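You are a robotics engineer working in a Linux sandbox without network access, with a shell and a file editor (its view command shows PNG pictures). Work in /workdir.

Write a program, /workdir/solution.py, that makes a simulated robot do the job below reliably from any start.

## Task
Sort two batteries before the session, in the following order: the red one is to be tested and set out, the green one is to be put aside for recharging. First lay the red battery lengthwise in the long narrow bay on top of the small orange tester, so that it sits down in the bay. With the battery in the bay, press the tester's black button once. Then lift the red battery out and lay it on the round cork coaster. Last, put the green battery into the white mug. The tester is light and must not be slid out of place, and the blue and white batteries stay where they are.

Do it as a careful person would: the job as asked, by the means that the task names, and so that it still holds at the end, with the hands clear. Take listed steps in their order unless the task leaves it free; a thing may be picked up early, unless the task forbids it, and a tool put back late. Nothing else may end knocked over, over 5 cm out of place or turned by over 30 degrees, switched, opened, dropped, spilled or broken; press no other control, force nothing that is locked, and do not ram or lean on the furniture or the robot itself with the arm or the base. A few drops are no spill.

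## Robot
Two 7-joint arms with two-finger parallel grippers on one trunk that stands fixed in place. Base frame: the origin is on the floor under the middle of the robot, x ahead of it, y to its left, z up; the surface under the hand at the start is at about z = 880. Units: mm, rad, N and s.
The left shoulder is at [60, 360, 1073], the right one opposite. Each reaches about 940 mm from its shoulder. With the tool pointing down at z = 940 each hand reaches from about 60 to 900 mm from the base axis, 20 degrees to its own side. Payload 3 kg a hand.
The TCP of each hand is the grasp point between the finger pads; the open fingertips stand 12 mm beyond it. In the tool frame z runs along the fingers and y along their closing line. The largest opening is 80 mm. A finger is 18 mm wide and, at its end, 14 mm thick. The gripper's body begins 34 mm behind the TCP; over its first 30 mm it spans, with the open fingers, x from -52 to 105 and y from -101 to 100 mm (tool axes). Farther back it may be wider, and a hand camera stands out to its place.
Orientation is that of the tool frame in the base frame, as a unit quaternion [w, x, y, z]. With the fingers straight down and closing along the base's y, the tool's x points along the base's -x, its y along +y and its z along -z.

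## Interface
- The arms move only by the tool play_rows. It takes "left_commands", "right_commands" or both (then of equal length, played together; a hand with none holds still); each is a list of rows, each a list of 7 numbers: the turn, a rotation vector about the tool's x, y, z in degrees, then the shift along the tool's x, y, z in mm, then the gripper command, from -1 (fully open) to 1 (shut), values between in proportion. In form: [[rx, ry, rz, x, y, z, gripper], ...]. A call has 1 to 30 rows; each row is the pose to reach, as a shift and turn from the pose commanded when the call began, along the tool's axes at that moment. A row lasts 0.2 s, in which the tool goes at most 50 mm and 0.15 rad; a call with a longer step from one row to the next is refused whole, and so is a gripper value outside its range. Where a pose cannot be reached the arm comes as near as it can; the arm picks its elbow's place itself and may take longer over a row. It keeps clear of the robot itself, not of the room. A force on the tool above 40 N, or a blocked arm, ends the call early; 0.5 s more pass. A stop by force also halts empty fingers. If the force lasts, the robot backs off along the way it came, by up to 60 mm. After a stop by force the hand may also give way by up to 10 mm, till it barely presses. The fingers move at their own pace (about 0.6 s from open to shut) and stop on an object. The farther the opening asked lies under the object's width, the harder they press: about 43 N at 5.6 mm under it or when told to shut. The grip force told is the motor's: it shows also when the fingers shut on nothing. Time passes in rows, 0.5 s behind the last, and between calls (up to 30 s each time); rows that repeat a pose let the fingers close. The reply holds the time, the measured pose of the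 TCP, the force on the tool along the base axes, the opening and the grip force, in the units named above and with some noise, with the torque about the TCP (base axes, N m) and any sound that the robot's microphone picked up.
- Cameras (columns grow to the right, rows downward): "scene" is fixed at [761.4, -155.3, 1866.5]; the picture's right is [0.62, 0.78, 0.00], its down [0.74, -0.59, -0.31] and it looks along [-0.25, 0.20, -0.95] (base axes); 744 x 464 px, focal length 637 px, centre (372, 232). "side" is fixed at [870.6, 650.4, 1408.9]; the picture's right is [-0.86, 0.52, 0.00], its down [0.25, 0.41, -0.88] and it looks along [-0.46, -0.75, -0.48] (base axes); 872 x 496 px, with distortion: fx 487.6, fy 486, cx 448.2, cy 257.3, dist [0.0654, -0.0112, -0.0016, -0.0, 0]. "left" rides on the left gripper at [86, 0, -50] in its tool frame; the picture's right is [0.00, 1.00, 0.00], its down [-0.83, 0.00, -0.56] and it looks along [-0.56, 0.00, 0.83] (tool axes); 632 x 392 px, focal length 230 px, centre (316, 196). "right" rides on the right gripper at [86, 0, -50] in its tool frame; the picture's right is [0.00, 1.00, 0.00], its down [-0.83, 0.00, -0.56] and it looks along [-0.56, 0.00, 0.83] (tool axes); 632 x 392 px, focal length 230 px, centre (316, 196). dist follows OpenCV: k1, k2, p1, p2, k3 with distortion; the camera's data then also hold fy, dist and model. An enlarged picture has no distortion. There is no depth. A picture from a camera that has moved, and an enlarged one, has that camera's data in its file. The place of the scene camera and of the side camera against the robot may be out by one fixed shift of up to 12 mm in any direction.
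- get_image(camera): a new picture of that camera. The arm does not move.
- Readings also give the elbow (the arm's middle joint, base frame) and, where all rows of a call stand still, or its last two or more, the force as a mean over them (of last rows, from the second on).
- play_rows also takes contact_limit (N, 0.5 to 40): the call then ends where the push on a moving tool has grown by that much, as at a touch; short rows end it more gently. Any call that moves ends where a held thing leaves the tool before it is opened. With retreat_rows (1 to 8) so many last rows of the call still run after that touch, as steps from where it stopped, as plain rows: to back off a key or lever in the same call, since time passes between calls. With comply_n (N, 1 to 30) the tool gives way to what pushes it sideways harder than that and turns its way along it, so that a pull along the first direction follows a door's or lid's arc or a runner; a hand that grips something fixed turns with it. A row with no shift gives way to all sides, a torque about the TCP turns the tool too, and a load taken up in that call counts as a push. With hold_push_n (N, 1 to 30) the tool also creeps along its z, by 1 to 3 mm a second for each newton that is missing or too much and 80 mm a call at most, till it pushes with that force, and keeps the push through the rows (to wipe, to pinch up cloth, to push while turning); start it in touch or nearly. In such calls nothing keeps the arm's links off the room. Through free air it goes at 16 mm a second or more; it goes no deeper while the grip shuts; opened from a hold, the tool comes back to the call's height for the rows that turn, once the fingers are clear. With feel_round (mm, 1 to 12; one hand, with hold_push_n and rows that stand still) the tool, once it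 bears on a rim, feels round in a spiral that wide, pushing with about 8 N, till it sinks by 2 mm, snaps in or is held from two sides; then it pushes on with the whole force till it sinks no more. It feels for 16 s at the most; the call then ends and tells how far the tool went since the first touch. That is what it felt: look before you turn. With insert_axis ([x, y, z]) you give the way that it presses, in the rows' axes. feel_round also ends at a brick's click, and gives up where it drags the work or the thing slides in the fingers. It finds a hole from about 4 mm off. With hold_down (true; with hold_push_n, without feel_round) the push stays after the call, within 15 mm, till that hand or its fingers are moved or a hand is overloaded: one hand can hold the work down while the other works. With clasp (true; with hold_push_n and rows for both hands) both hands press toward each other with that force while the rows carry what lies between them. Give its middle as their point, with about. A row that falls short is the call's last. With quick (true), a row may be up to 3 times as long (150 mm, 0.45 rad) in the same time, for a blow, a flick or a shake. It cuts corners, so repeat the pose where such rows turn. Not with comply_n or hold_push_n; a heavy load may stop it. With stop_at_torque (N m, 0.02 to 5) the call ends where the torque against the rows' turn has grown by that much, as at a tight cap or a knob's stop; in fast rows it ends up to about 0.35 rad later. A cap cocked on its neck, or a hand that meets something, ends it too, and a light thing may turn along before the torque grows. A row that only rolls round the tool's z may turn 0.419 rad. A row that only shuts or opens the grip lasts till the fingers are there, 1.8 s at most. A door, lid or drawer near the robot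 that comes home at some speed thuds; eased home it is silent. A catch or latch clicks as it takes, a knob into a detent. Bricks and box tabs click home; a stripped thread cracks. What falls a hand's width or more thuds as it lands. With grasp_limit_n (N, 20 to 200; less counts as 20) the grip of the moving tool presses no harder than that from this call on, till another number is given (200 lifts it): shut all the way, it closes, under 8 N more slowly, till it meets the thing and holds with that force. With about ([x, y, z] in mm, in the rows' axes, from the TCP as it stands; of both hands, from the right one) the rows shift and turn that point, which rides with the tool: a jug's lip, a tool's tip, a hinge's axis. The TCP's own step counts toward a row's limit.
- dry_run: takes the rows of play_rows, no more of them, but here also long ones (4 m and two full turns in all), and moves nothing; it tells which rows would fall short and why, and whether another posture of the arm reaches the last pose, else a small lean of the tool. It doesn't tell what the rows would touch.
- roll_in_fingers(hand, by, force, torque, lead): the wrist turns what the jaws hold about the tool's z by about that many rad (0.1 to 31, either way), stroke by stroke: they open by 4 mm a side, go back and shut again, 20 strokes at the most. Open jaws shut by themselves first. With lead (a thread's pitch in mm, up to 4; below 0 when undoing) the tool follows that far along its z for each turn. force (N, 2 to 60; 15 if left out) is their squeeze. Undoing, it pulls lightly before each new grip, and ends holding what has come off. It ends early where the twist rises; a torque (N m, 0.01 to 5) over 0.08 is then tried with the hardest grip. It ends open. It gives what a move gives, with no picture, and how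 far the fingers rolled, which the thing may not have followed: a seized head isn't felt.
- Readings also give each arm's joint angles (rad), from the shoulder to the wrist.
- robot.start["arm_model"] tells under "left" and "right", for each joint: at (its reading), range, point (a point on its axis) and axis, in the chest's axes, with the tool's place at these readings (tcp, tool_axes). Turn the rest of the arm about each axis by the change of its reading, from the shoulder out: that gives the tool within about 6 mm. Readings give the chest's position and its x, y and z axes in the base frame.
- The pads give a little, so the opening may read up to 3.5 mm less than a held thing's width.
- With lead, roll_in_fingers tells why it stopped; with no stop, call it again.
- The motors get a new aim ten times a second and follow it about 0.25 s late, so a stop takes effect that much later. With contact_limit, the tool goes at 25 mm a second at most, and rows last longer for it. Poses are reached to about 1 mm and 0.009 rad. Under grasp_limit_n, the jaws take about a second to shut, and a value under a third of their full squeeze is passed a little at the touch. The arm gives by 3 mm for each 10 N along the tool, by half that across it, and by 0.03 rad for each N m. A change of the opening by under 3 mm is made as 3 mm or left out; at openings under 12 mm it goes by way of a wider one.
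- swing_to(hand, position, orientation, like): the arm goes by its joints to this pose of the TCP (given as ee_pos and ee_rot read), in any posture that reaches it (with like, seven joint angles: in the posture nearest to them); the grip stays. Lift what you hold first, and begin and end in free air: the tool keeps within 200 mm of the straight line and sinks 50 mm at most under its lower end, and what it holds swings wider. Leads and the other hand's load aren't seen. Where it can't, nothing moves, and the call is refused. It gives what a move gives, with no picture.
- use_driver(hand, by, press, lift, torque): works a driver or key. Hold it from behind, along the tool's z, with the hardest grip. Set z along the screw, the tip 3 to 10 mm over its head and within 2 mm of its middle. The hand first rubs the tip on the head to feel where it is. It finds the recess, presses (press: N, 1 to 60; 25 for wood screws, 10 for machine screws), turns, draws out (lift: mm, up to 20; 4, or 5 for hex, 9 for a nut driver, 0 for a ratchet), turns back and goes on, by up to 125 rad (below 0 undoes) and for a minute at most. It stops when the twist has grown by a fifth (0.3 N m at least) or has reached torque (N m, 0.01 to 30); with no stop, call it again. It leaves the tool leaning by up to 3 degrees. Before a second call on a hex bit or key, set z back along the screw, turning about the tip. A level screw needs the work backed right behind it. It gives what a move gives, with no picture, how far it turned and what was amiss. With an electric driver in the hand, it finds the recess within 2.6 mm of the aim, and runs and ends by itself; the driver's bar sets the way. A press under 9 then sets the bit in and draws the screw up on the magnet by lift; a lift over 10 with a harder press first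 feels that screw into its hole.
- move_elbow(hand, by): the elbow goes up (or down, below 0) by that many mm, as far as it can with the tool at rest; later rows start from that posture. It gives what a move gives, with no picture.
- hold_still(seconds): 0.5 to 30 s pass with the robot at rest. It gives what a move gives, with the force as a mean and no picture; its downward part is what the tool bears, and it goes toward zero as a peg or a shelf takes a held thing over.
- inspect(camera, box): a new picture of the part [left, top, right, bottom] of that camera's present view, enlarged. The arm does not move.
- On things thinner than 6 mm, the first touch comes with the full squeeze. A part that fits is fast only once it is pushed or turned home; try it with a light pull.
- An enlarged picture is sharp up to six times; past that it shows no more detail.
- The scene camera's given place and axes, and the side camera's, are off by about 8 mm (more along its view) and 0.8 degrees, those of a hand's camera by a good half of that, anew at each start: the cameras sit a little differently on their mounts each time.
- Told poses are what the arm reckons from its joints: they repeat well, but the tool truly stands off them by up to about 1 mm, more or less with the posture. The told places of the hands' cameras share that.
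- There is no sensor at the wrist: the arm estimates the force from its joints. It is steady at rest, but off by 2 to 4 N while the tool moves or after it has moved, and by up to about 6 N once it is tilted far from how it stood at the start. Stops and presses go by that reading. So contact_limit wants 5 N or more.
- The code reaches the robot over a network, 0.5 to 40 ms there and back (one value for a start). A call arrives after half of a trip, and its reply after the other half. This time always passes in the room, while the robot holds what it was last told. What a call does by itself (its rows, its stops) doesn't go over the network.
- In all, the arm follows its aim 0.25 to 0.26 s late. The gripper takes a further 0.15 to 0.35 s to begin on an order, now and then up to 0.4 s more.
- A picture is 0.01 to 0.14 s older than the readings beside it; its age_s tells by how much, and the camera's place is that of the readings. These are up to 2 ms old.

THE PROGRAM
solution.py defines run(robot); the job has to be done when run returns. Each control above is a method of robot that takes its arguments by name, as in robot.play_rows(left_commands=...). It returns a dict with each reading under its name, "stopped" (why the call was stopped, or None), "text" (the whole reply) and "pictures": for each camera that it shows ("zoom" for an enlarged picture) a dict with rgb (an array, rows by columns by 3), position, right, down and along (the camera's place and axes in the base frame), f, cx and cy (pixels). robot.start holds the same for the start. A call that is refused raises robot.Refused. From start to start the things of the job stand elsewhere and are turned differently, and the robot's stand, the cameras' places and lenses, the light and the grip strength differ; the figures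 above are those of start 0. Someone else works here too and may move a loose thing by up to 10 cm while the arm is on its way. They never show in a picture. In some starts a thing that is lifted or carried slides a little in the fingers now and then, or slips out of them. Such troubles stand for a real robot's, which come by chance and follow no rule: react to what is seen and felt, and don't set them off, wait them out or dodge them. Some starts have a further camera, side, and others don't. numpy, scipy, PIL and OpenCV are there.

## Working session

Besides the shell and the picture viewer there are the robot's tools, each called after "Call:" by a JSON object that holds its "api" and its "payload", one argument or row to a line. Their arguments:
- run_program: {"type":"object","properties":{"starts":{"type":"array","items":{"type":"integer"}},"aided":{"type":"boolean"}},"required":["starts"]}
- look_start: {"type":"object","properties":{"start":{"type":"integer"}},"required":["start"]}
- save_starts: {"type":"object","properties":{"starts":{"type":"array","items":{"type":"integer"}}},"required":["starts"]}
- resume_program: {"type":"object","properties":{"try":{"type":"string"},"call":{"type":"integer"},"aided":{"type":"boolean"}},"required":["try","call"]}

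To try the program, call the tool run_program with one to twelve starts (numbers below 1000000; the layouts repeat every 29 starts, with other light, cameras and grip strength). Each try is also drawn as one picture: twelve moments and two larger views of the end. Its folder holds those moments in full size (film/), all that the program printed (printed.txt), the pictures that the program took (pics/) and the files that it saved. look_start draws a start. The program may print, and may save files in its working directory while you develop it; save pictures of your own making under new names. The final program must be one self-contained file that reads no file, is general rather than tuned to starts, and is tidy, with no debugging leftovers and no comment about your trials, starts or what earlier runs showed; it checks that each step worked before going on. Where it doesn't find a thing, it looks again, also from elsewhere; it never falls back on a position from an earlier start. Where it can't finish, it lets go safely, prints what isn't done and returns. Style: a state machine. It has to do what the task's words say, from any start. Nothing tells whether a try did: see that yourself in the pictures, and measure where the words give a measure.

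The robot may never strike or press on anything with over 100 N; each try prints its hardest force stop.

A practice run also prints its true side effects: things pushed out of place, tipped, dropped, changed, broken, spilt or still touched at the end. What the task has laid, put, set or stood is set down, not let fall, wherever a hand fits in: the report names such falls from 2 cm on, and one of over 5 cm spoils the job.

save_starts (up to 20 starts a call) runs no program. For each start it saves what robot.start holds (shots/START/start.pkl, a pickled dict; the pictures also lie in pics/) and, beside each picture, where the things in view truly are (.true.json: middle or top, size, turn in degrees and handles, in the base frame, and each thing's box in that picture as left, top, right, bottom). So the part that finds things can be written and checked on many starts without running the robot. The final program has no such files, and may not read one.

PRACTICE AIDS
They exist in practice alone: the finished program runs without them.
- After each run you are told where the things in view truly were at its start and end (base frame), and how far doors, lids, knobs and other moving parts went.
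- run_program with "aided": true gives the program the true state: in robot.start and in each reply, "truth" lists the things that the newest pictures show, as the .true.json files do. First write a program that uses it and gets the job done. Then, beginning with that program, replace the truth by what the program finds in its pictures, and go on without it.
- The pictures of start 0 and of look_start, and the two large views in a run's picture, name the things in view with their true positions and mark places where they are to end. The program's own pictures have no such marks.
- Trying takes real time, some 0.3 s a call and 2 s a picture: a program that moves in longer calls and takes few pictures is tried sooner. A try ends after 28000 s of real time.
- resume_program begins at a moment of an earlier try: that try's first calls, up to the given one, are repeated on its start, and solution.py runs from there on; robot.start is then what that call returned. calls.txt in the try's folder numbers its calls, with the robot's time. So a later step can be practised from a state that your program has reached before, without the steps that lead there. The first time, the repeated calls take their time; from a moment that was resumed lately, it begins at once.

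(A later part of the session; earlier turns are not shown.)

```bash
cd /workdir
python3 - <<'E'
import pickle,numpy as np,cv2
ims=[]
for s in (1,2,3,4):
    log=pickle.load(open(f'/workdir/runs/006_start{s}/log.pkl','rb'))
    f=[r['pictures']['zoom']['rgb'] for t,r in log if t=='fingers']
    ims.append(np.hstack([f[0],f[2],f[4]]))
cv2.imwrite('/workdir/dev/m.png',np.vstack(ims)[...,::-1])
log=pickle.load(open(f'/workdir/runs/006_start1/log.pkl','rb'))
f=[r for t,r in log if t=='fingers']
im=f[2]['pictures']['zoom']['rgb']
cv2.imwrite('/workdir/dev/m2.png',cv2.resize(im[90:392,120:520],None,fx=3.5,fy=3.5,interpolation=cv2.INTER_CUBIC)[...,::-1])
for r in f: print({k:v for k,v in r['pictures']['zoom'].items() if k in('f','cx','cy','age_s')}, r['state'][r['hand']+'_width'])
E
```

```text
{'f': 381.7, 'cx': 316.0, 'cy': 66.4, 'age_s': 0.112} 80.0
{'f': 517.7, 'cx': 316.0, 'cy': -49.6, 'age_s': 0.089} 50.0
{'f': 517.7, 'cx': 316.0, 'cy': -49.6, 'age_s': 0.11} 14.1
{'f': 381.7, 'cx': 316.0, 'cy': 66.4, 'age_s': 0.086} 80.0
{'f': 517.7, 'cx': 316.0, 'cy': -49.6, 'age_s': 0.096} 50.0
{'f': 517.7, 'cx': 316.0, 'cy': -49.6, 'age_s': 0.107} 14.1
```

View /workdir/dev/m.png

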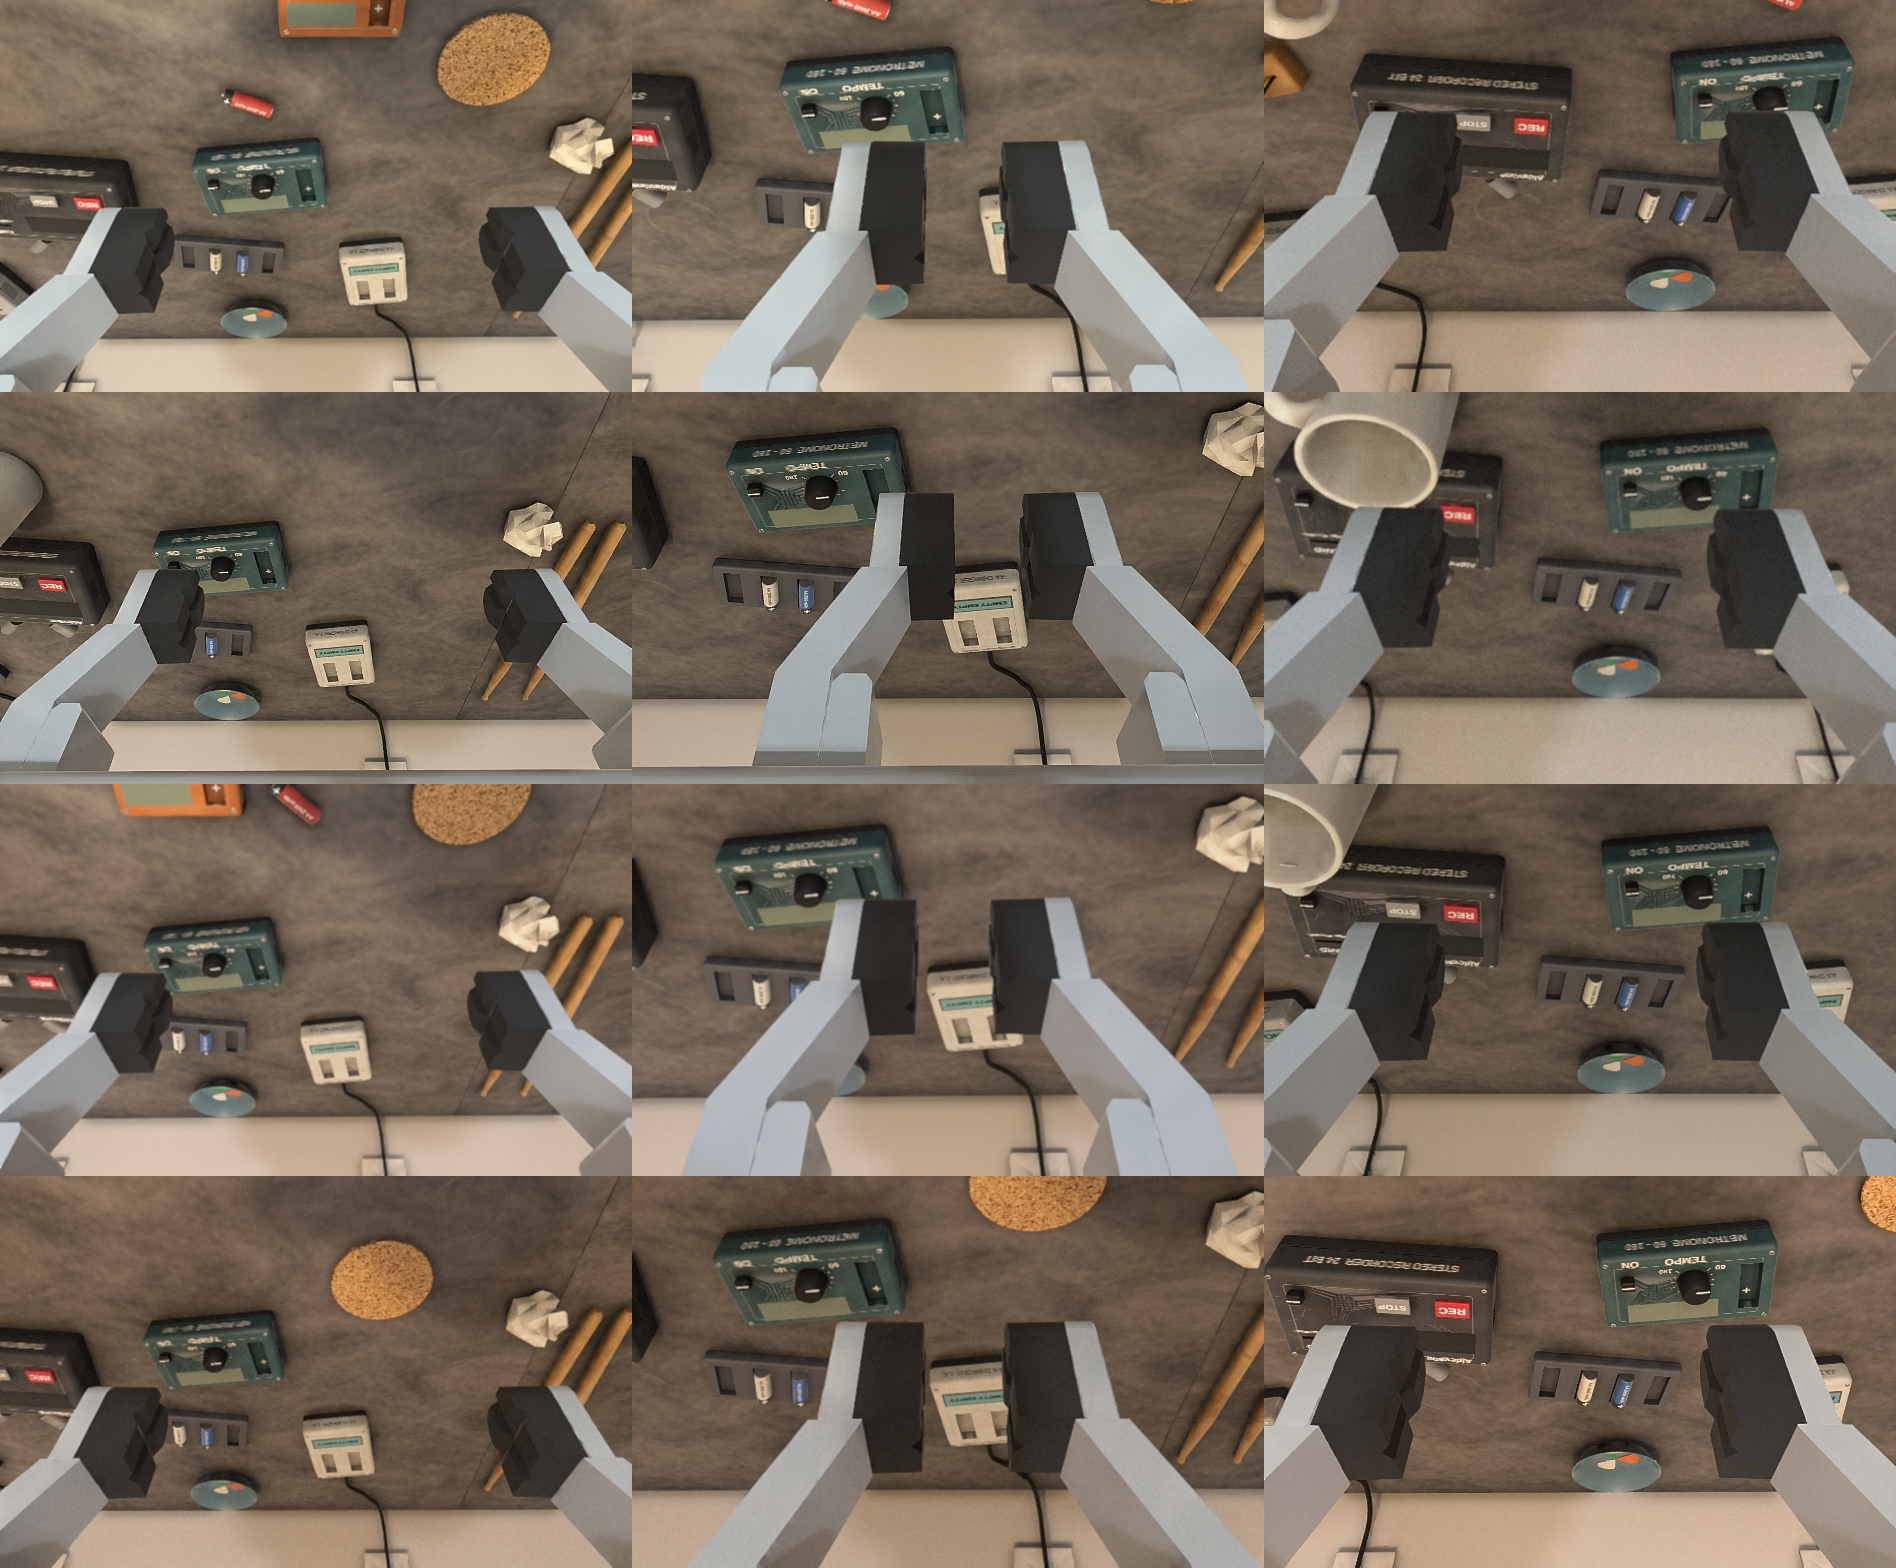

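```bash
cd /workdir; cat > dev/util.py <<'E'
import pickle,numpy as np,cv2,glob
from scipy.spatial.transform import Rotation as Rot
def quat2R(q): return Rot.from_quat([q[1],q[2],q[3],q[0]]).as_matrix()
def load(p): return pickle.load(open(p+'/log.pkl','rb'))
def pic(r): return list(r['pictures'].values())[0]
def proj(c,P):
    d=np.array(P,float)-c['position']; z=d@c['along']
    return np.stack([c['cx']+c['f']*(d@c['right'])/z,c['cy']+c['f']*(d@c['down'])/z],-1)
def ortho(c,cen,half,res):
    xs=np.arange(-half,half,res); X,Y=np.meshgrid(xs,xs,indexing='ij')
    P=np.stack([X+cen[0],Y+cen[1],0*X+cen[2]],-1); u=(proj(c,P)-0.5).astype(np.float32)
    return cv2.remap(c['rgb'],u[...,0],u[...,1],cv2.INTER_CUBIC)
E
python3 - <<'E'
import sys; sys.path.insert(0,'/workdir/dev')
from util import *
log=load('/workdir/runs/003_start0')
z=[r for t,r in log if t=='zoom'][0]
im=ortho(pic(z),[680,-73,904],60,0.125)
for k in range(-50,51,10):
    p=int((k+60)/0.125); cv2.line(im,(p,0),(p,12),(255,255,0)); cv2.putText(im,str(k),(p,24),0,0.4,(255,255,0)); cv2.line(im,(0,p),(12,p),(255,255,0)); cv2.putText(im,str(k),(14,p),0,0.4,(255,255,0))
cv2.imwrite('/workdir/dev/m.png',im[...,::-1])
E
```

```text
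(no output)
```

View /workdir/dev/m.png

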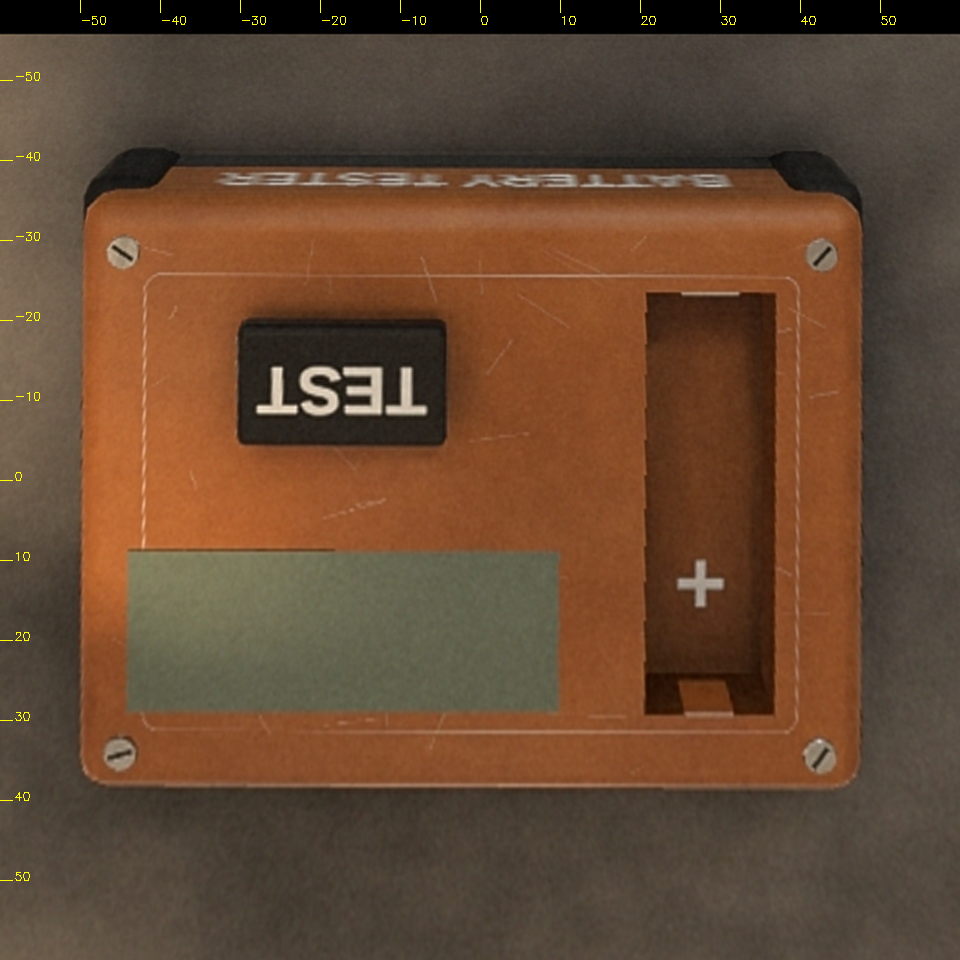

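View /workdir/dev/m2.png

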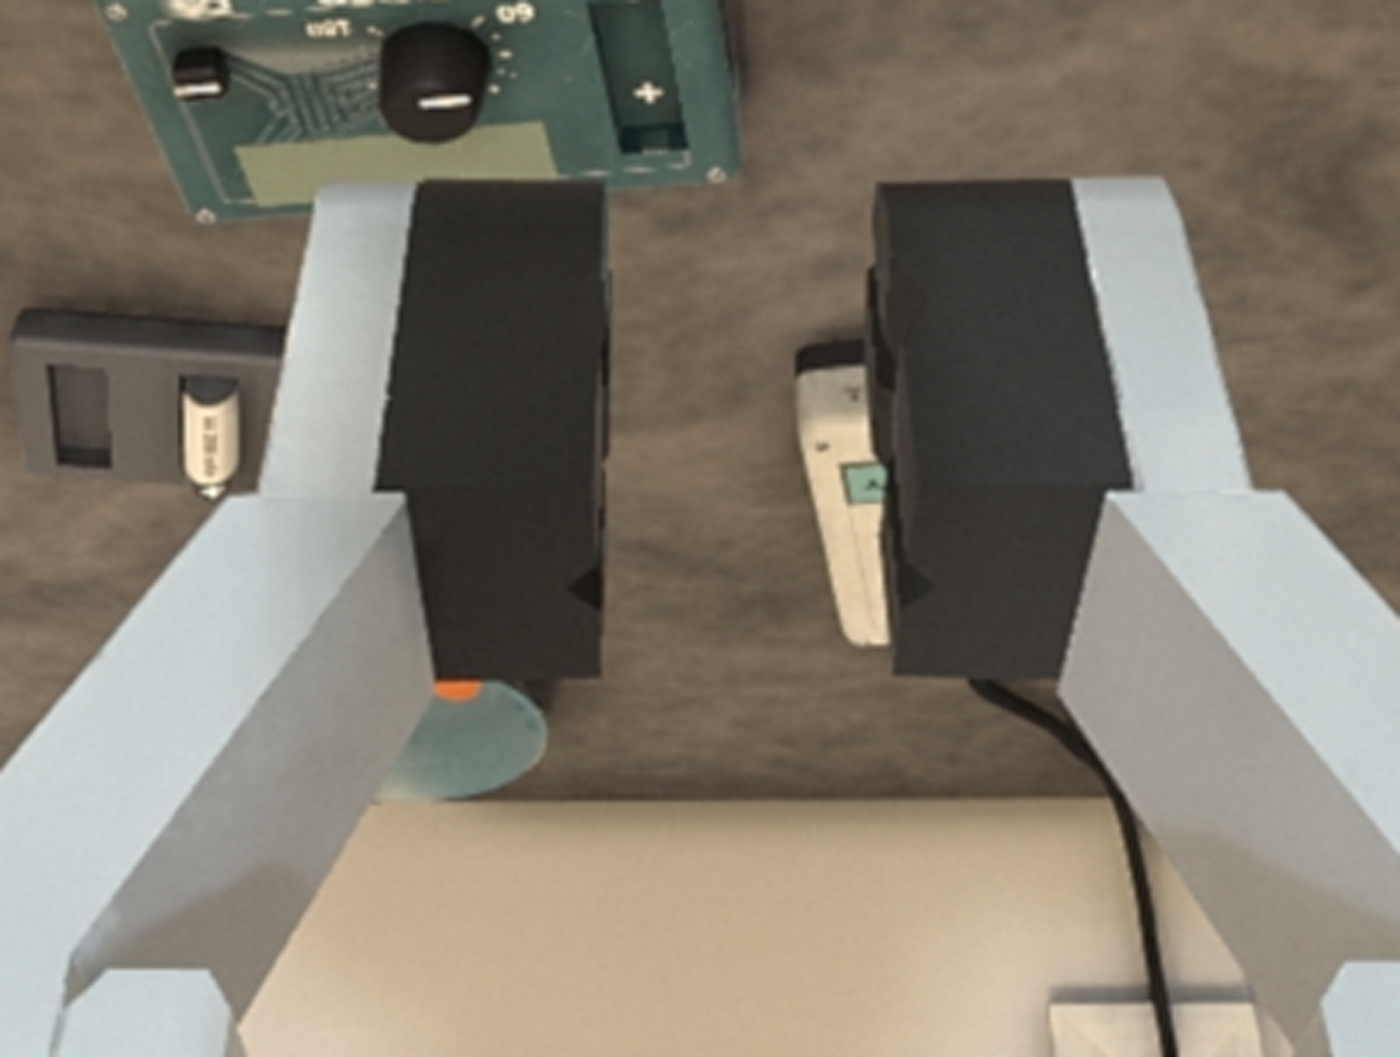

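```bash
cd /workdir; python3 - <<'E'
import sys; sys.path.insert(0,'/workdir/dev')
from util import *
A=[]
for s in range(40):
    d=pickle.load(open(f'/workdir/shots/{s}/start.pkl','rb'))
    for h in('left','right'):
        c=d['pictures'][h]; R=quat2R(d[h+'_ee_rot']); p=np.array(d[h+'_ee_pos'])
        A.append([*(R.T@(c['position']-p)),*(R.T@c['along']),*(R.T@c['right']),c['f']])
A=np.array(A); print(A.mean(0).round(4)); print(A.std(0).round(4))
for s in (2,8):
    log=load(f'/workdir/runs/006_start{s}')
    for t,r in log[-16:]:
        m=[x['centre'] for x in r.get('truth',[]) if x['name']=='mug']
        print(s,t,r.get('time_s'),r.get('right_ee_pos'),m)
E
mkdir -p src; cat > src/10_core.py <<'E'
# ---------------------------------------------------------------- geometry

def turn(vector):
    return Rotation.from_rotvec(vector).as_matrix()


def spin(angle):
    return turn([0.0, 0.0, angle])


def unit(vector):
    return vector / np.linalg.norm(vector)


def heading(yaw, pitch=0.0):
    return np.array([np.cos(yaw) * np.cos(pitch), np.sin(yaw) * np.cos(pitch), np.sin(pitch)])


def wrap(angle):
    return (angle + np.pi) % (2 * np.pi) - np.pi


class View:
    """A picture and the pinhole camera that took it (axes: rows right, down, along)."""

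    def __init__(self, rgb, position, axes, f, centre):
        self.rgb, self.position, self.axes, self.f, self.centre = rgb, position, axes, f, centre

    @classmethod
    def of(cls, picture):
        axes = np.array([picture["right"], picture["down"], picture["along"]], float)
        return cls(np.asarray(picture["rgb"], np.float32), np.array(picture["position"], float),
                   axes, picture["f"], np.array([picture["cx"], picture["cy"]]) - 0.5)

    def posed(self, position, axes):
        return View(self.rgb, position, axes, self.f, self.centre)

    def shifted(self, change):
        """The same picture from a camera moved and turned along its own axes."""
        return self.posed(self.position + change[:3] @ self.axes, turn(change[3:]).T @ self.axes)

    def project(self, points):
        local = (points - self.position) @ self.axes.T
        return self.centre + self.f * local[..., :2] / np.maximum(local[..., 2:], 1e-3)

    def inside(self, pixels, margin=0):
        height, width = self.rgb.shape[:2]
        return np.all((pixels >= margin) & (pixels <= [width - 1 - margin, height - 1 - margin]), -1)

    def scale(self, point):
        """Pixels to the millimetre at this point."""
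        return self.f / max((point - self.position) @ self.axes[2], 1.0)


def sample(image, pixels):
    pixels = np.clip(pixels, -1e4, 1e4).astype(np.float32)
    return cv2.remap(image, pixels[..., 0], pixels[..., 1], cv2.INTER_LINEAR,
                     borderMode=cv2.BORDER_REPLICATE)


def line_edge(start, end, count, inner):
    """Points along a straight edge, each with its tangent and the way to its brighter side."""
    start, end = np.array(start, float), np.array(end, float)
    points = start + np.linspace(0, 1, count)[:, None] * (end - start)
    return np.stack([points, np.tile(unit(end - start), (count, 1)), np.tile(inner, (count, 1))], 1)


def ring_edge(centre, radius, angles, sign, first=EX, second=EY):
    """As line_edge for a circle; sign is 1 where the outside is brighter."""
    cos, sin = np.cos(angles)[:, None], np.sin(angles)[:, None]
    out = cos * first + sin * second
    return np.stack([centre + radius * out, cos * second - sin * first, sign * out], 1)


def placed(edges, rotation, shift):
    edges = edges @ rotation.T
    edges[:, 0] += shift
    return edges


def find_edges(view, image, edges, reach, least):
    """Seeks each model edge across its course; gives pixels, normals and which were found."""
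    pixels = view.project(edges[:, 0])
    along = view.project(edges[:, 0] + 0.1 * edges[:, 1]) - pixels
    normals = along[:, ::-1] * [1, -1] / (np.linalg.norm(along, axis=1, keepdims=True) + 1e-9)
    bright = view.project(edges[:, 0] + 0.1 * edges[:, 2]) - pixels
    normals *= np.where((normals * bright).sum(1, keepdims=True) < 0, -1, 1)
    steps = np.arange(-np.ceil(reach) - 3, np.ceil(reach) + 4)
    profile = sample(image, pixels[:, None] + steps[None, :, None] * normals[:, None])
    rise = profile[:, 4:] - profile[:, :-4]
    best = 1 + np.argmax(rise[:, 1:-1] * (1 - 0.3 * (steps[3:-3] / steps[-1]) ** 2), 1)
    before, top, after = (rise[np.arange(len(best)), best + k] for k in (-1, 0, 1))
    offset = steps[2:-2][best] + np.clip(
        0.5 * (after - before) / np.maximum(2 * top - before - after, 1e-9), -0.5, 0.5)
    found = (top > least) & (top >= np.maximum(before, after)) & view.inside(pixels, 4)
    return pixels + offset[:, None] * normals, normals, found


def fit_edges(model, guess, spread, reaches, prior=None):
    """Fits parameters so that model edges lie on picture edges.

    model(parameters) lists (view, image, edges, least step); spread is how far each parameter
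    may be expected off the prior, reaches how far to seek in each round (pixels). Gives the
    parameters and, for each entry of the list, which of its edge points agree.
    """
    guess, spread = np.array(guess, float), np.array(spread, float)
    prior = guess.copy() if prior is None else np.array(prior, float)

    def misses(parameters):
        return [((view.project(edges[:, 0]) - pixels) * normals).sum(1)
                for (view, _, edges, _), (pixels, normals, _) in zip(model(parameters), seen)]

    def cost(step):
        parameters = prior + step * spread
        off = np.concatenate([miss[entry[2]] for miss, entry in zip(misses(parameters), seen)])
        return np.concatenate([np.sign(off) * soft * np.sqrt(np.log1p((off / soft) ** 2)), step])

    for reach in reaches:
        seen = [find_edges(view, image, edges, reach, least) for view, image, edges, least in model(guess)]
        soft = max(0.8, reach / 4)
        guess = prior + spread * least_squares(cost, (guess - prior) / spread + 1e-3, max_nfev=8).x
    return guess, [entry[2] & (abs(miss) < 1.8) for miss, entry in zip(misses(guess), seen)]
E
cat > src/00_head.py <<'E'
import cv2
import numpy as np
from scipy.optimize import least_squares
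from scipy.spatial.transform import Rotation
EX, EY, EZ = np.eye(3)
E
cat > dev/ba.py <<'E'
import sys; sys.path.insert(0,'/workdir/dev')
from util import *
exec(open('/workdir/src/00_head.py').read()); exec(open('/workdir/src/10_core.py').read())
def notorange(rgb):
    b=cv2.GaussianBlur(rgb,(0,0),0.8); return -(b[...,0]-b[...,1])/(b[...,0]+b[...,1]+10)
def tmodel(m):
    sx,sy,sr,sz,l0,l1,l2,l3,lz=m
    E=[ring_edge(np.array([a*sx,b*sy,sz]),sr,np.linspace(0,6.283,16,endpoint=False),-1) for a in(1,-1) for b in(1,-1)]
    E+=[line_edge([l0,l2+2,lz],[l0,l3-2,lz],14,EX),line_edge([l1,l2+2,lz],[l1,l3-2,lz],14,-EX),line_edge([l0+2,l2,lz],[l1-2,l2,lz],8,EY),line_edge([l0+2,l3,lz],[l1-2,l3,lz],8,-EY)]
    return np.concatenate(E)
m0=np.array([31.5,43.75,2,0.4,5.8,26,-43,11,0.2])
sets=[]
for s in (1,2,3,4,5,8,9,13):
    log=load(f'/workdir/runs/006_start{s}')
    for h in('left','right'):
        rs=[r for t,r in log if t=='tester' and r['hand']==h]
        T=np.array([x for x in rs[0]['truth'] if x['name']=="battery tester's bay"][0]['top'])+[0,-30,8]
        vs=[View.of(pic(r)) for r in rs]; ims=[notorange(v.rgb) for v in vs]
        def model(q,m=m0): return [(v.shifted(q[:6]),im,placed(tmodel(m),spin(q[9]),T+q[6:9]),0.05) for v,im in zip(vs,ims)]
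        best=None
        for g in ([0,0,0],[4,0,0],[-4,0,0],[0,4,0],[0,-4,0],[0,0,5],[0,0,-5]):
            q,ok=fit_edges(model,np.r_[g,np.zeros(7)],[4,4,4,.008,.008,.008,.5,.5,.05,.003],[30,20,10,5,3],prior=np.zeros(10))
            sc=np.mean([o.mean() for o in ok])
            if best is None or sc>best[0]: best=(sc,q,ok)
            if sc>0.75: break
        sc,q,ok=best
        print(s,h,q[:3].round(2),np.degrees(q[3:6]).round(2),q[6:9].round(2),np.degrees(q[9]).round(2),[round(float(o.mean()),2) for o in ok])
        sets.append(dict(s=s,h=h,vs=vs,ims=ims,T=T,q=q))
# joint: model + cameras, with a small free offset per view (kinematic error)
m=m0.copy()
for it in range(3):
    obs=[]
    for S in sets:
        q=S['q']; S['obs']=[find_edges(v.shifted(q[:6]),im,placed(tmodel(m),spin(q[9]),S['T']+q[6:9]),5,0.05) for v,im in zip(S['vs'],S['ims'])]
    def res(S,q,d,m):
        E=tmodel(m); out=[]
        for v,(px,n,f),dd in zip(S['vs'],S['obs'],d):
            r=((v.shifted(q[:6]).project(placed(E,spin(q[9]),S['T']+q[6:9]+dd)[:,0])-px)*n).sum(1)[f]
            out.append(np.sign(r)*np.sqrt(np.log1p((r/.7)**2)))
        return np.concatenate(out+[d.ravel()/0.1,q/np.array([4,4,4,.008,.008,.008,.3,.3,.02,.001])])
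    for S in sets:
        n=len(S['vs']); x=least_squares(lambda x:res(S,x[:10],x[10:].reshape(n,3),m),np.r_[S['q'],np.zeros(3*n)],x_scale='jac').x
        S['q']=x[:10]; S['d']=x[10:].reshape(n,3)
    m=least_squares(lambda m:np.concatenate([res(S,S['q'],S['d'],m) for S in sets]),m).x
    print(m.round(2))
for S in sets:
    q=S['q']; print(S['s'],S['h'],q[:3].round(2),np.degrees(q[3:6]).round(2),q[6:9].round(2),np.degrees(q[9]).round(2),S['d'].std(0).round(2))
pickle.dump({(S['s'],S['h']):S['q'] for S in sets},open('/workdir/dev/cal.pkl','wb'))
E
time python3 dev/ba.py
```

```text
[ 8.62263e+01  1.81000e-02 -5.01267e+01 -5.62400e-01  1.00000e-04
  8.26900e-01  0.00000e+00  1.00000e+00 -0.00000e+00  2.29800e+02]
[0.3659 0.3279 0.1744 0.0008 0.0009 0.0005 0.0009 0.     0.0009 0.    ]
2 tester None None [[734.0, -235.0, 927.0]]
2 move 57.6 [581.7, 29.8, 949.1] [[734.0, -235.0, 927.0]]
2 tester None None [[734.0, -235.0, 927.0]]
2 move 60.6 [581.6, 29.9, 949.6] [[734.0, -235.0, 927.0]]
2 tester None None [[734.0, -235.0, 927.0]]
2 move 61.8 [581.5, 29.9, 1034.1] [[734.0, -235.0, 927.0]]
2 move 63.9 [496.0, -205.1, 1016.8] [[734.0, -235.0, 927.0]]
2 batfull None None [[734.0, -235.0, 927.0]]
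2 bat None None [[734.0, -235.0, 927.0]]
2 move 66.1 [724.2, -219.7, 1126.5] [[734.0, -235.0, 927.0]]
2 mug None None [[734.0, -235.0, 927.0]]
2 mugz None None [[734.0, -235.0, 927.0]]
2 move 67.6 [745.2, -220.5, 1026.5] [[701.0, -268.0, 927.0]]
2 mugz None None [[697.0, -272.0, 927.0]]
2 move 70.3 [449.4, -450.1, 1199.7] [[693.0, -275.0, 927.0]]
2 scene None None [[693.0, -275.0, 927.0]]
8 tester None None [[737.0, -378.0, 927.0]]
8 move 58.0 [648.8, 30.1, 949.2] [[737.0, -378.0, 927.0]]
8 tester None None [[737.0, -378.0, 927.0]]
8 move 61.0 [649.2, 29.9, 949.5] [[737.0, -378.0, 927.0]]
8 tester None None [[737.0, -378.0, 927.0]]
8 move 62.1 [648.5, 30.2, 1033.7] [[737.0, -378.0, 927.0]]
8 move 64.4 [521.0, -208.2, 1016.8] [[737.0, -378.0, 927.0]]
8 batfull None None [[737.0, -378.0, 927.0]]
8 bat None None [[737.0, -378.0, 927.0]]
8 move 66.6 [709.0, -360.6, 1126.7] [[737.0, -378.0, 927.0]]
8 mug None None [[737.0, -378.0, 927.0]]
8 mugz None None [[737.0, -378.0, 927.0]]
8 move 68.0 [729.6, -360.7, 1026.7] [[707.0, -431.0, 927.0]]
8 mugz None None [[707.0, -431.0, 928.0]]
8 move 70.4 [448.9, -449.3, 1199.3] [[697.0, -450.0, 927.0]]
8 scene None None [[697.0, -450.0, 927.0]]
1 left [-3.49 -2.48  2.11] [0.39 0.33 0.2 ] [-0.35  0.4   0.  ] -0.0 [0.93, 0.96, 0.91, 0.96, 0.93, 0.97]
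1 right [-1.55  1.68  1.6 ] [ 0.13 -0.27  0.32] [-0.19 -0.65  0.  ] 0.05 [0.87, 0.97, 0.97, 0.94, 0.96, 0.95]
2 left [-9.05  0.9  -6.39] [-0.14  0.47  0.05] [-0.02  1.51 -0.  ] -0.06 [0.91, 0.94, 0.94, 0.93, 0.94, 0.94]
2 right [-0.82  0.58  1.73] [-0.49  0.47 -0.43] [-0.94  0.63  0.  ] -0.08 [0.81, 0.96, 0.94, 0.93, 0.94, 0.93]
3 left [-1.36  0.8  -1.48] [0.17 0.19 0.29] [ 0.11 -0.66 -0.  ] 0.02 [0.92, 0.97, 0.95, 0.95, 0.95, 0.97]
3 right [ 1.96 -4.44  0.42] [-0.31 -0.06  0.13] [1.41 0.34 0.  ] 0.02 [0.94, 0.94, 0.97, 0.99, 0.94, 0.95]
4 left [-2.57 -2.34  7.01] [-0.18 -0.09  0.18] [-0.51  0.24  0.  ] 0.01 [0.89, 0.94, 0.95, 0.96, 0.89, 0.96]
4 right [ 2.17 -2.36  8.73] [ 0.05  0.49 -0.07] [ 0.27 -0.61  0.  ] -0.05 [0.93, 0.96, 0.96, 0.93, 0.94, 0.94]
5 left [  7.3    2.78 -10.57] [-0.05 -0.14 -0.02] [ 0.46  1.02 -0.  ] 0.03 [0.96, 0.96, 0.95, 0.96, 0.98, 0.98]
5 right [-6.89  0.84 -7.09] [-0.5   0.14  0.12] [-0.1   0.47 -0.  ] -0.01 [0.95, 0.94, 0.95, 0.96, 0.96, 0.94]
8 left [ 0.09 -4.95  5.33] [ 0.43 -0.21  0.34] [ 0.02 -0.6   0.  ] 0.05 [0.97, 0.98, 0.97, 0.97, 0.95, 0.96]
8 right [ 2.94 -2.68  2.76] [ 0.07  0.15 -0.19] [ 0.54 -0.77  0.  ] -0.05 [0.94, 0.98, 0.94, 0.97, 0.95, 0.91]
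9 left [ 0.76 -0.15 -5.18] [-0.13 -0.4  -0.24] [-0.43  0.18 -0.  ] 0.01 [0.97, 0.94, 0.95, 0.96, 0.95, 0.96]
9 right [ 2.54 -1.44  1.09] [-0.3   0.34  0.32] [0.36 0.47 0.  ] 0.03 [0.95, 0.97, 0.94, 0.98, 0.99, 0.98]
13 left [1.97 2.13 6.97] [-0.16  0.1  -0.03] [-0.2  -0.16  0.  ] -0.01 [0.84, 0.96, 0.95, 0.94, 0.88, 0.95]
13 right [2.41 1.2  7.5 ] [ 0.2  -0.14  0.18] [ 0.08 -0.41  0.  ] 0.02 [0.85, 0.99, 0.97, 0.96, 0.91, 0.94]
[ 31.36  43.84   2.07   0.25   5.92  25.96 -43.03  11.03   0.28]
[ 31.34  43.85   2.07   0.24   5.97  26.   -43.04  11.03   0.28]
[ 31.33  43.84   2.08   0.24   5.99  26.02 -43.04  11.03   0.27]
1 left [-3.46 -2.62  2.21] [0.35 0.32 0.17] [-0.37  0.42  0.  ] -0.0 [0.04 0.07 0.11]
1 right [-1.55  1.41  1.76] [ 0.04 -0.26  0.35] [-0.27 -0.61  0.  ] 0.01 [0.11 0.04 0.05]
2 left [-9.06  1.07 -6.48] [-0.09  0.47 -0.04] [-0.06  1.44 -0.  ] -0.01 [0.14 0.08 0.11]
2 right [-0.95  0.67  1.78] [-0.45  0.51 -0.54] [-0.94  0.64  0.  ] -0.01 [0.04 0.05 0.09]
3 left [-1.43  0.82 -1.41] [0.19 0.21 0.3 ] [ 0.06 -0.66 -0.  ] 0.0 [0.04 0.12 0.08]
3 right [ 2.12 -4.46  0.49] [-0.3  -0.11  0.09] [1.29 0.36 0.  ] 0.0 [0.05 0.08 0.05]
4 left [-2.64 -2.45  7.09] [-0.22 -0.06  0.18] [-0.55  0.24  0.  ] 0.0 [0.05 0.08 0.06]
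4 right [ 2.16 -2.64  8.83] [-0.05  0.5  -0.13] [ 0.16 -0.56  0.  ] -0.0 [0.11 0.07 0.06]
5 left [  7.16   2.85 -10.54] [-0.03 -0.1  -0.  ] [ 0.37  0.97 -0.  ] 0.0 [0.06 0.09 0.06]
5 right [-6.43  0.6  -6.94] [-0.57  0.    0.03] [-0.22  0.49 -0.  ] -0.0 [0.13 0.09 0.07]
8 left [ 0.21 -5.21  5.45] [ 0.35 -0.25  0.38] [-0.03 -0.57  0.  ] 0.01 [0.03 0.04 0.1 ]
8 right [ 2.83 -2.82  2.92] [ 0.03  0.2  -0.24] [ 0.47 -0.72  0.  ] -0.01 [0.08 0.08 0.07]
9 left [ 0.74 -0.23 -5.11] [-0.14 -0.4  -0.25] [-0.51  0.15 -0.  ] 0.0 [0.1  0.09 0.03]
9 right [ 2.64 -1.43  1.17] [-0.28  0.3   0.31] [0.27 0.48 0.  ] 0.0 [0.07 0.06 0.06]
13 left [1.55 2.18 6.99] [-0.13  0.24 -0.01] [-0.28 -0.17  0.  ] -0.0 [0.13 0.07 0.05]
13 right [2.32 1.21 7.61] [ 0.21 -0.1   0.18] [ 0.02 -0.34  0.  ] 0.0 [0.06 0.1  0.07]
real	0m21.885s
user	0m29.816s
sys	0m0.664s
```

```bash
cd /workdir
cat > dev/fing.py <<'E'
import sys; sys.path.insert(0,'/workdir/dev')
from util import *
exec(open('/workdir/src/00_head.py').read()); exec(open('/workdir/src/10_core.py').read())
cal=pickle.load(open('/workdir/dev/cal.pkl','rb'))
MP=np.array([86.2,0,-50.1]); MA=np.array([[0,1,0],[-.8269,0,-.5624],[-.5624,0,.8269]])
D=[]
for (s,h),q in cal.items():
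    log=load(f'/workdir/runs/006_start{s}')
    rs=[r for t,r in log if t=='fingers' and r['hand']==h]
    # told mount of this start
    P=[quat2R(r['state'][h+'_ee_rot']).T@(pic(r)['position']-r['state'][h+'_ee_pos']) for t,r in log if r.get('hand')==h]
    D.append(dict(s=s,h=h,q=q[:6],mp=np.mean(P,0),w=[r['state'][h+'_width'] for r in rs],vs=[View.of(pic(r)) for r in rs]))
    if __name__=='__main__': print(s,h,np.mean(P,0).round(2),np.std(P,0).round(2))
if __name__=='__main__':
  d=D[0]; v=d['vs'][2].posed(d['mp'],MA).shifted(d['q'])
  def bp(u,x):
    u=(np.array(u)+.5)/3.5-.5+[120,90]; r=np.r_[(u-v.centre)/v.f,1]@v.axes; t=(x-v.position[0])/r[0]; p=v.position+t*r; p[1]=abs(p[1])-7.05; return p.round(1)
  for n,u,x in [('A0',(1075,182),9),('A1',(1132,486),9),('B0',(1107,495),9),('B1',(1062,678),-9),('Cin',(880,184),9),('Din',(893,674),-9),('F0',(1170,182),9),('F1',(1250,488),9),('G0',(1284,491),9),('G1',(1400,620),9),('H0',(1060,692),-9),('H1',(1260,985),-9),
     ('lA0',(415,184),9),('lA1',(376,490),9),('lB0',(404,495),9),('lB1',(435,680),-9),('lF0',(318,188),9),('lF1',(260,495),9),('lG0',(226,496),9),('lG1',(0,770),9),('lH1',(240,1025),-9)]: print(n,bp(u,x))
E
python3 dev/fing.py
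```

```text
1 left [ 8.633e+01  3.000e-02 -5.018e+01] [0.28 0.26 0.12]
1 right [ 8.644e+01 -1.000e-02 -5.035e+01] [0.2  0.3  0.16]
2 left [ 86.15   0.25 -49.9 ] [0.36 0.23 0.21]
2 right [ 86.36   0.3  -50.17] [0.28 0.16 0.13]
3 left [ 85.98  -0.28 -49.93] [0.24 0.37 0.2 ]
3 right [ 8.586e+01 -6.000e-02 -5.017e+01] [0.29 0.28 0.19]
4 left [ 8.654e+01  3.000e-02 -5.003e+01] [0.21 0.35 0.19]
4 right [ 86.45  -0.19 -50.2 ] [0.25 0.36 0.12]
5 left [ 86.28   0.43 -49.94] [0.29 0.36 0.11]
5 right [ 86.6    0.17 -50.32] [0.3  0.18 0.12]
8 left [ 85.99  -0.38 -50.  ] [0.19 0.45 0.15]
8 right [ 8.575e+01  4.000e-02 -5.028e+01] [0.35 0.32 0.2 ]
9 left [ 8.648e+01  7.000e-02 -4.994e+01] [0.23 0.3  0.13]
9 right [ 86.47  -0.43 -50.32] [0.21 0.43 0.1 ]
13 left [ 86.47  -0.13 -50.09] [0.26 0.2  0.11]
13 right [ 86.32  -0.33 -50.33] [0.19 0.33 0.11]
A0 [9.  9.4 9.5]
A1 [ 9.   9.  -5.7]
B0 [ 9.   7.9 -6. ]
B1 [-9.   8.2 -5.4]
Cin [ 9.  -0.4  9.4]
Din [-9.  -0.  -5.2]
F0 [ 9.  14.1  9.4]
F1 [ 9.  14.1 -5.8]
G0 [ 9.  15.5 -5.9]
G1 [  9.   18.8 -11.1]
H0 [-9.   8.  -6.1]
H1 [ -9.   14.5 -17.6]
lA0 [9.  9.5 9.5]
lA1 [ 9.   9.4 -5.6]
lB0 [ 9.   8.1 -5.9]
lB1 [-9.   8.2 -5.4]
lF0 [ 9.  14.3  9.3]
lF1 [ 9.  14.3 -5.8]
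lG0 [ 9.  15.7 -5.9]
lG1 [  9.   22.2 -16.2]
lH1 [ -9.   15.1 -18.7]
```

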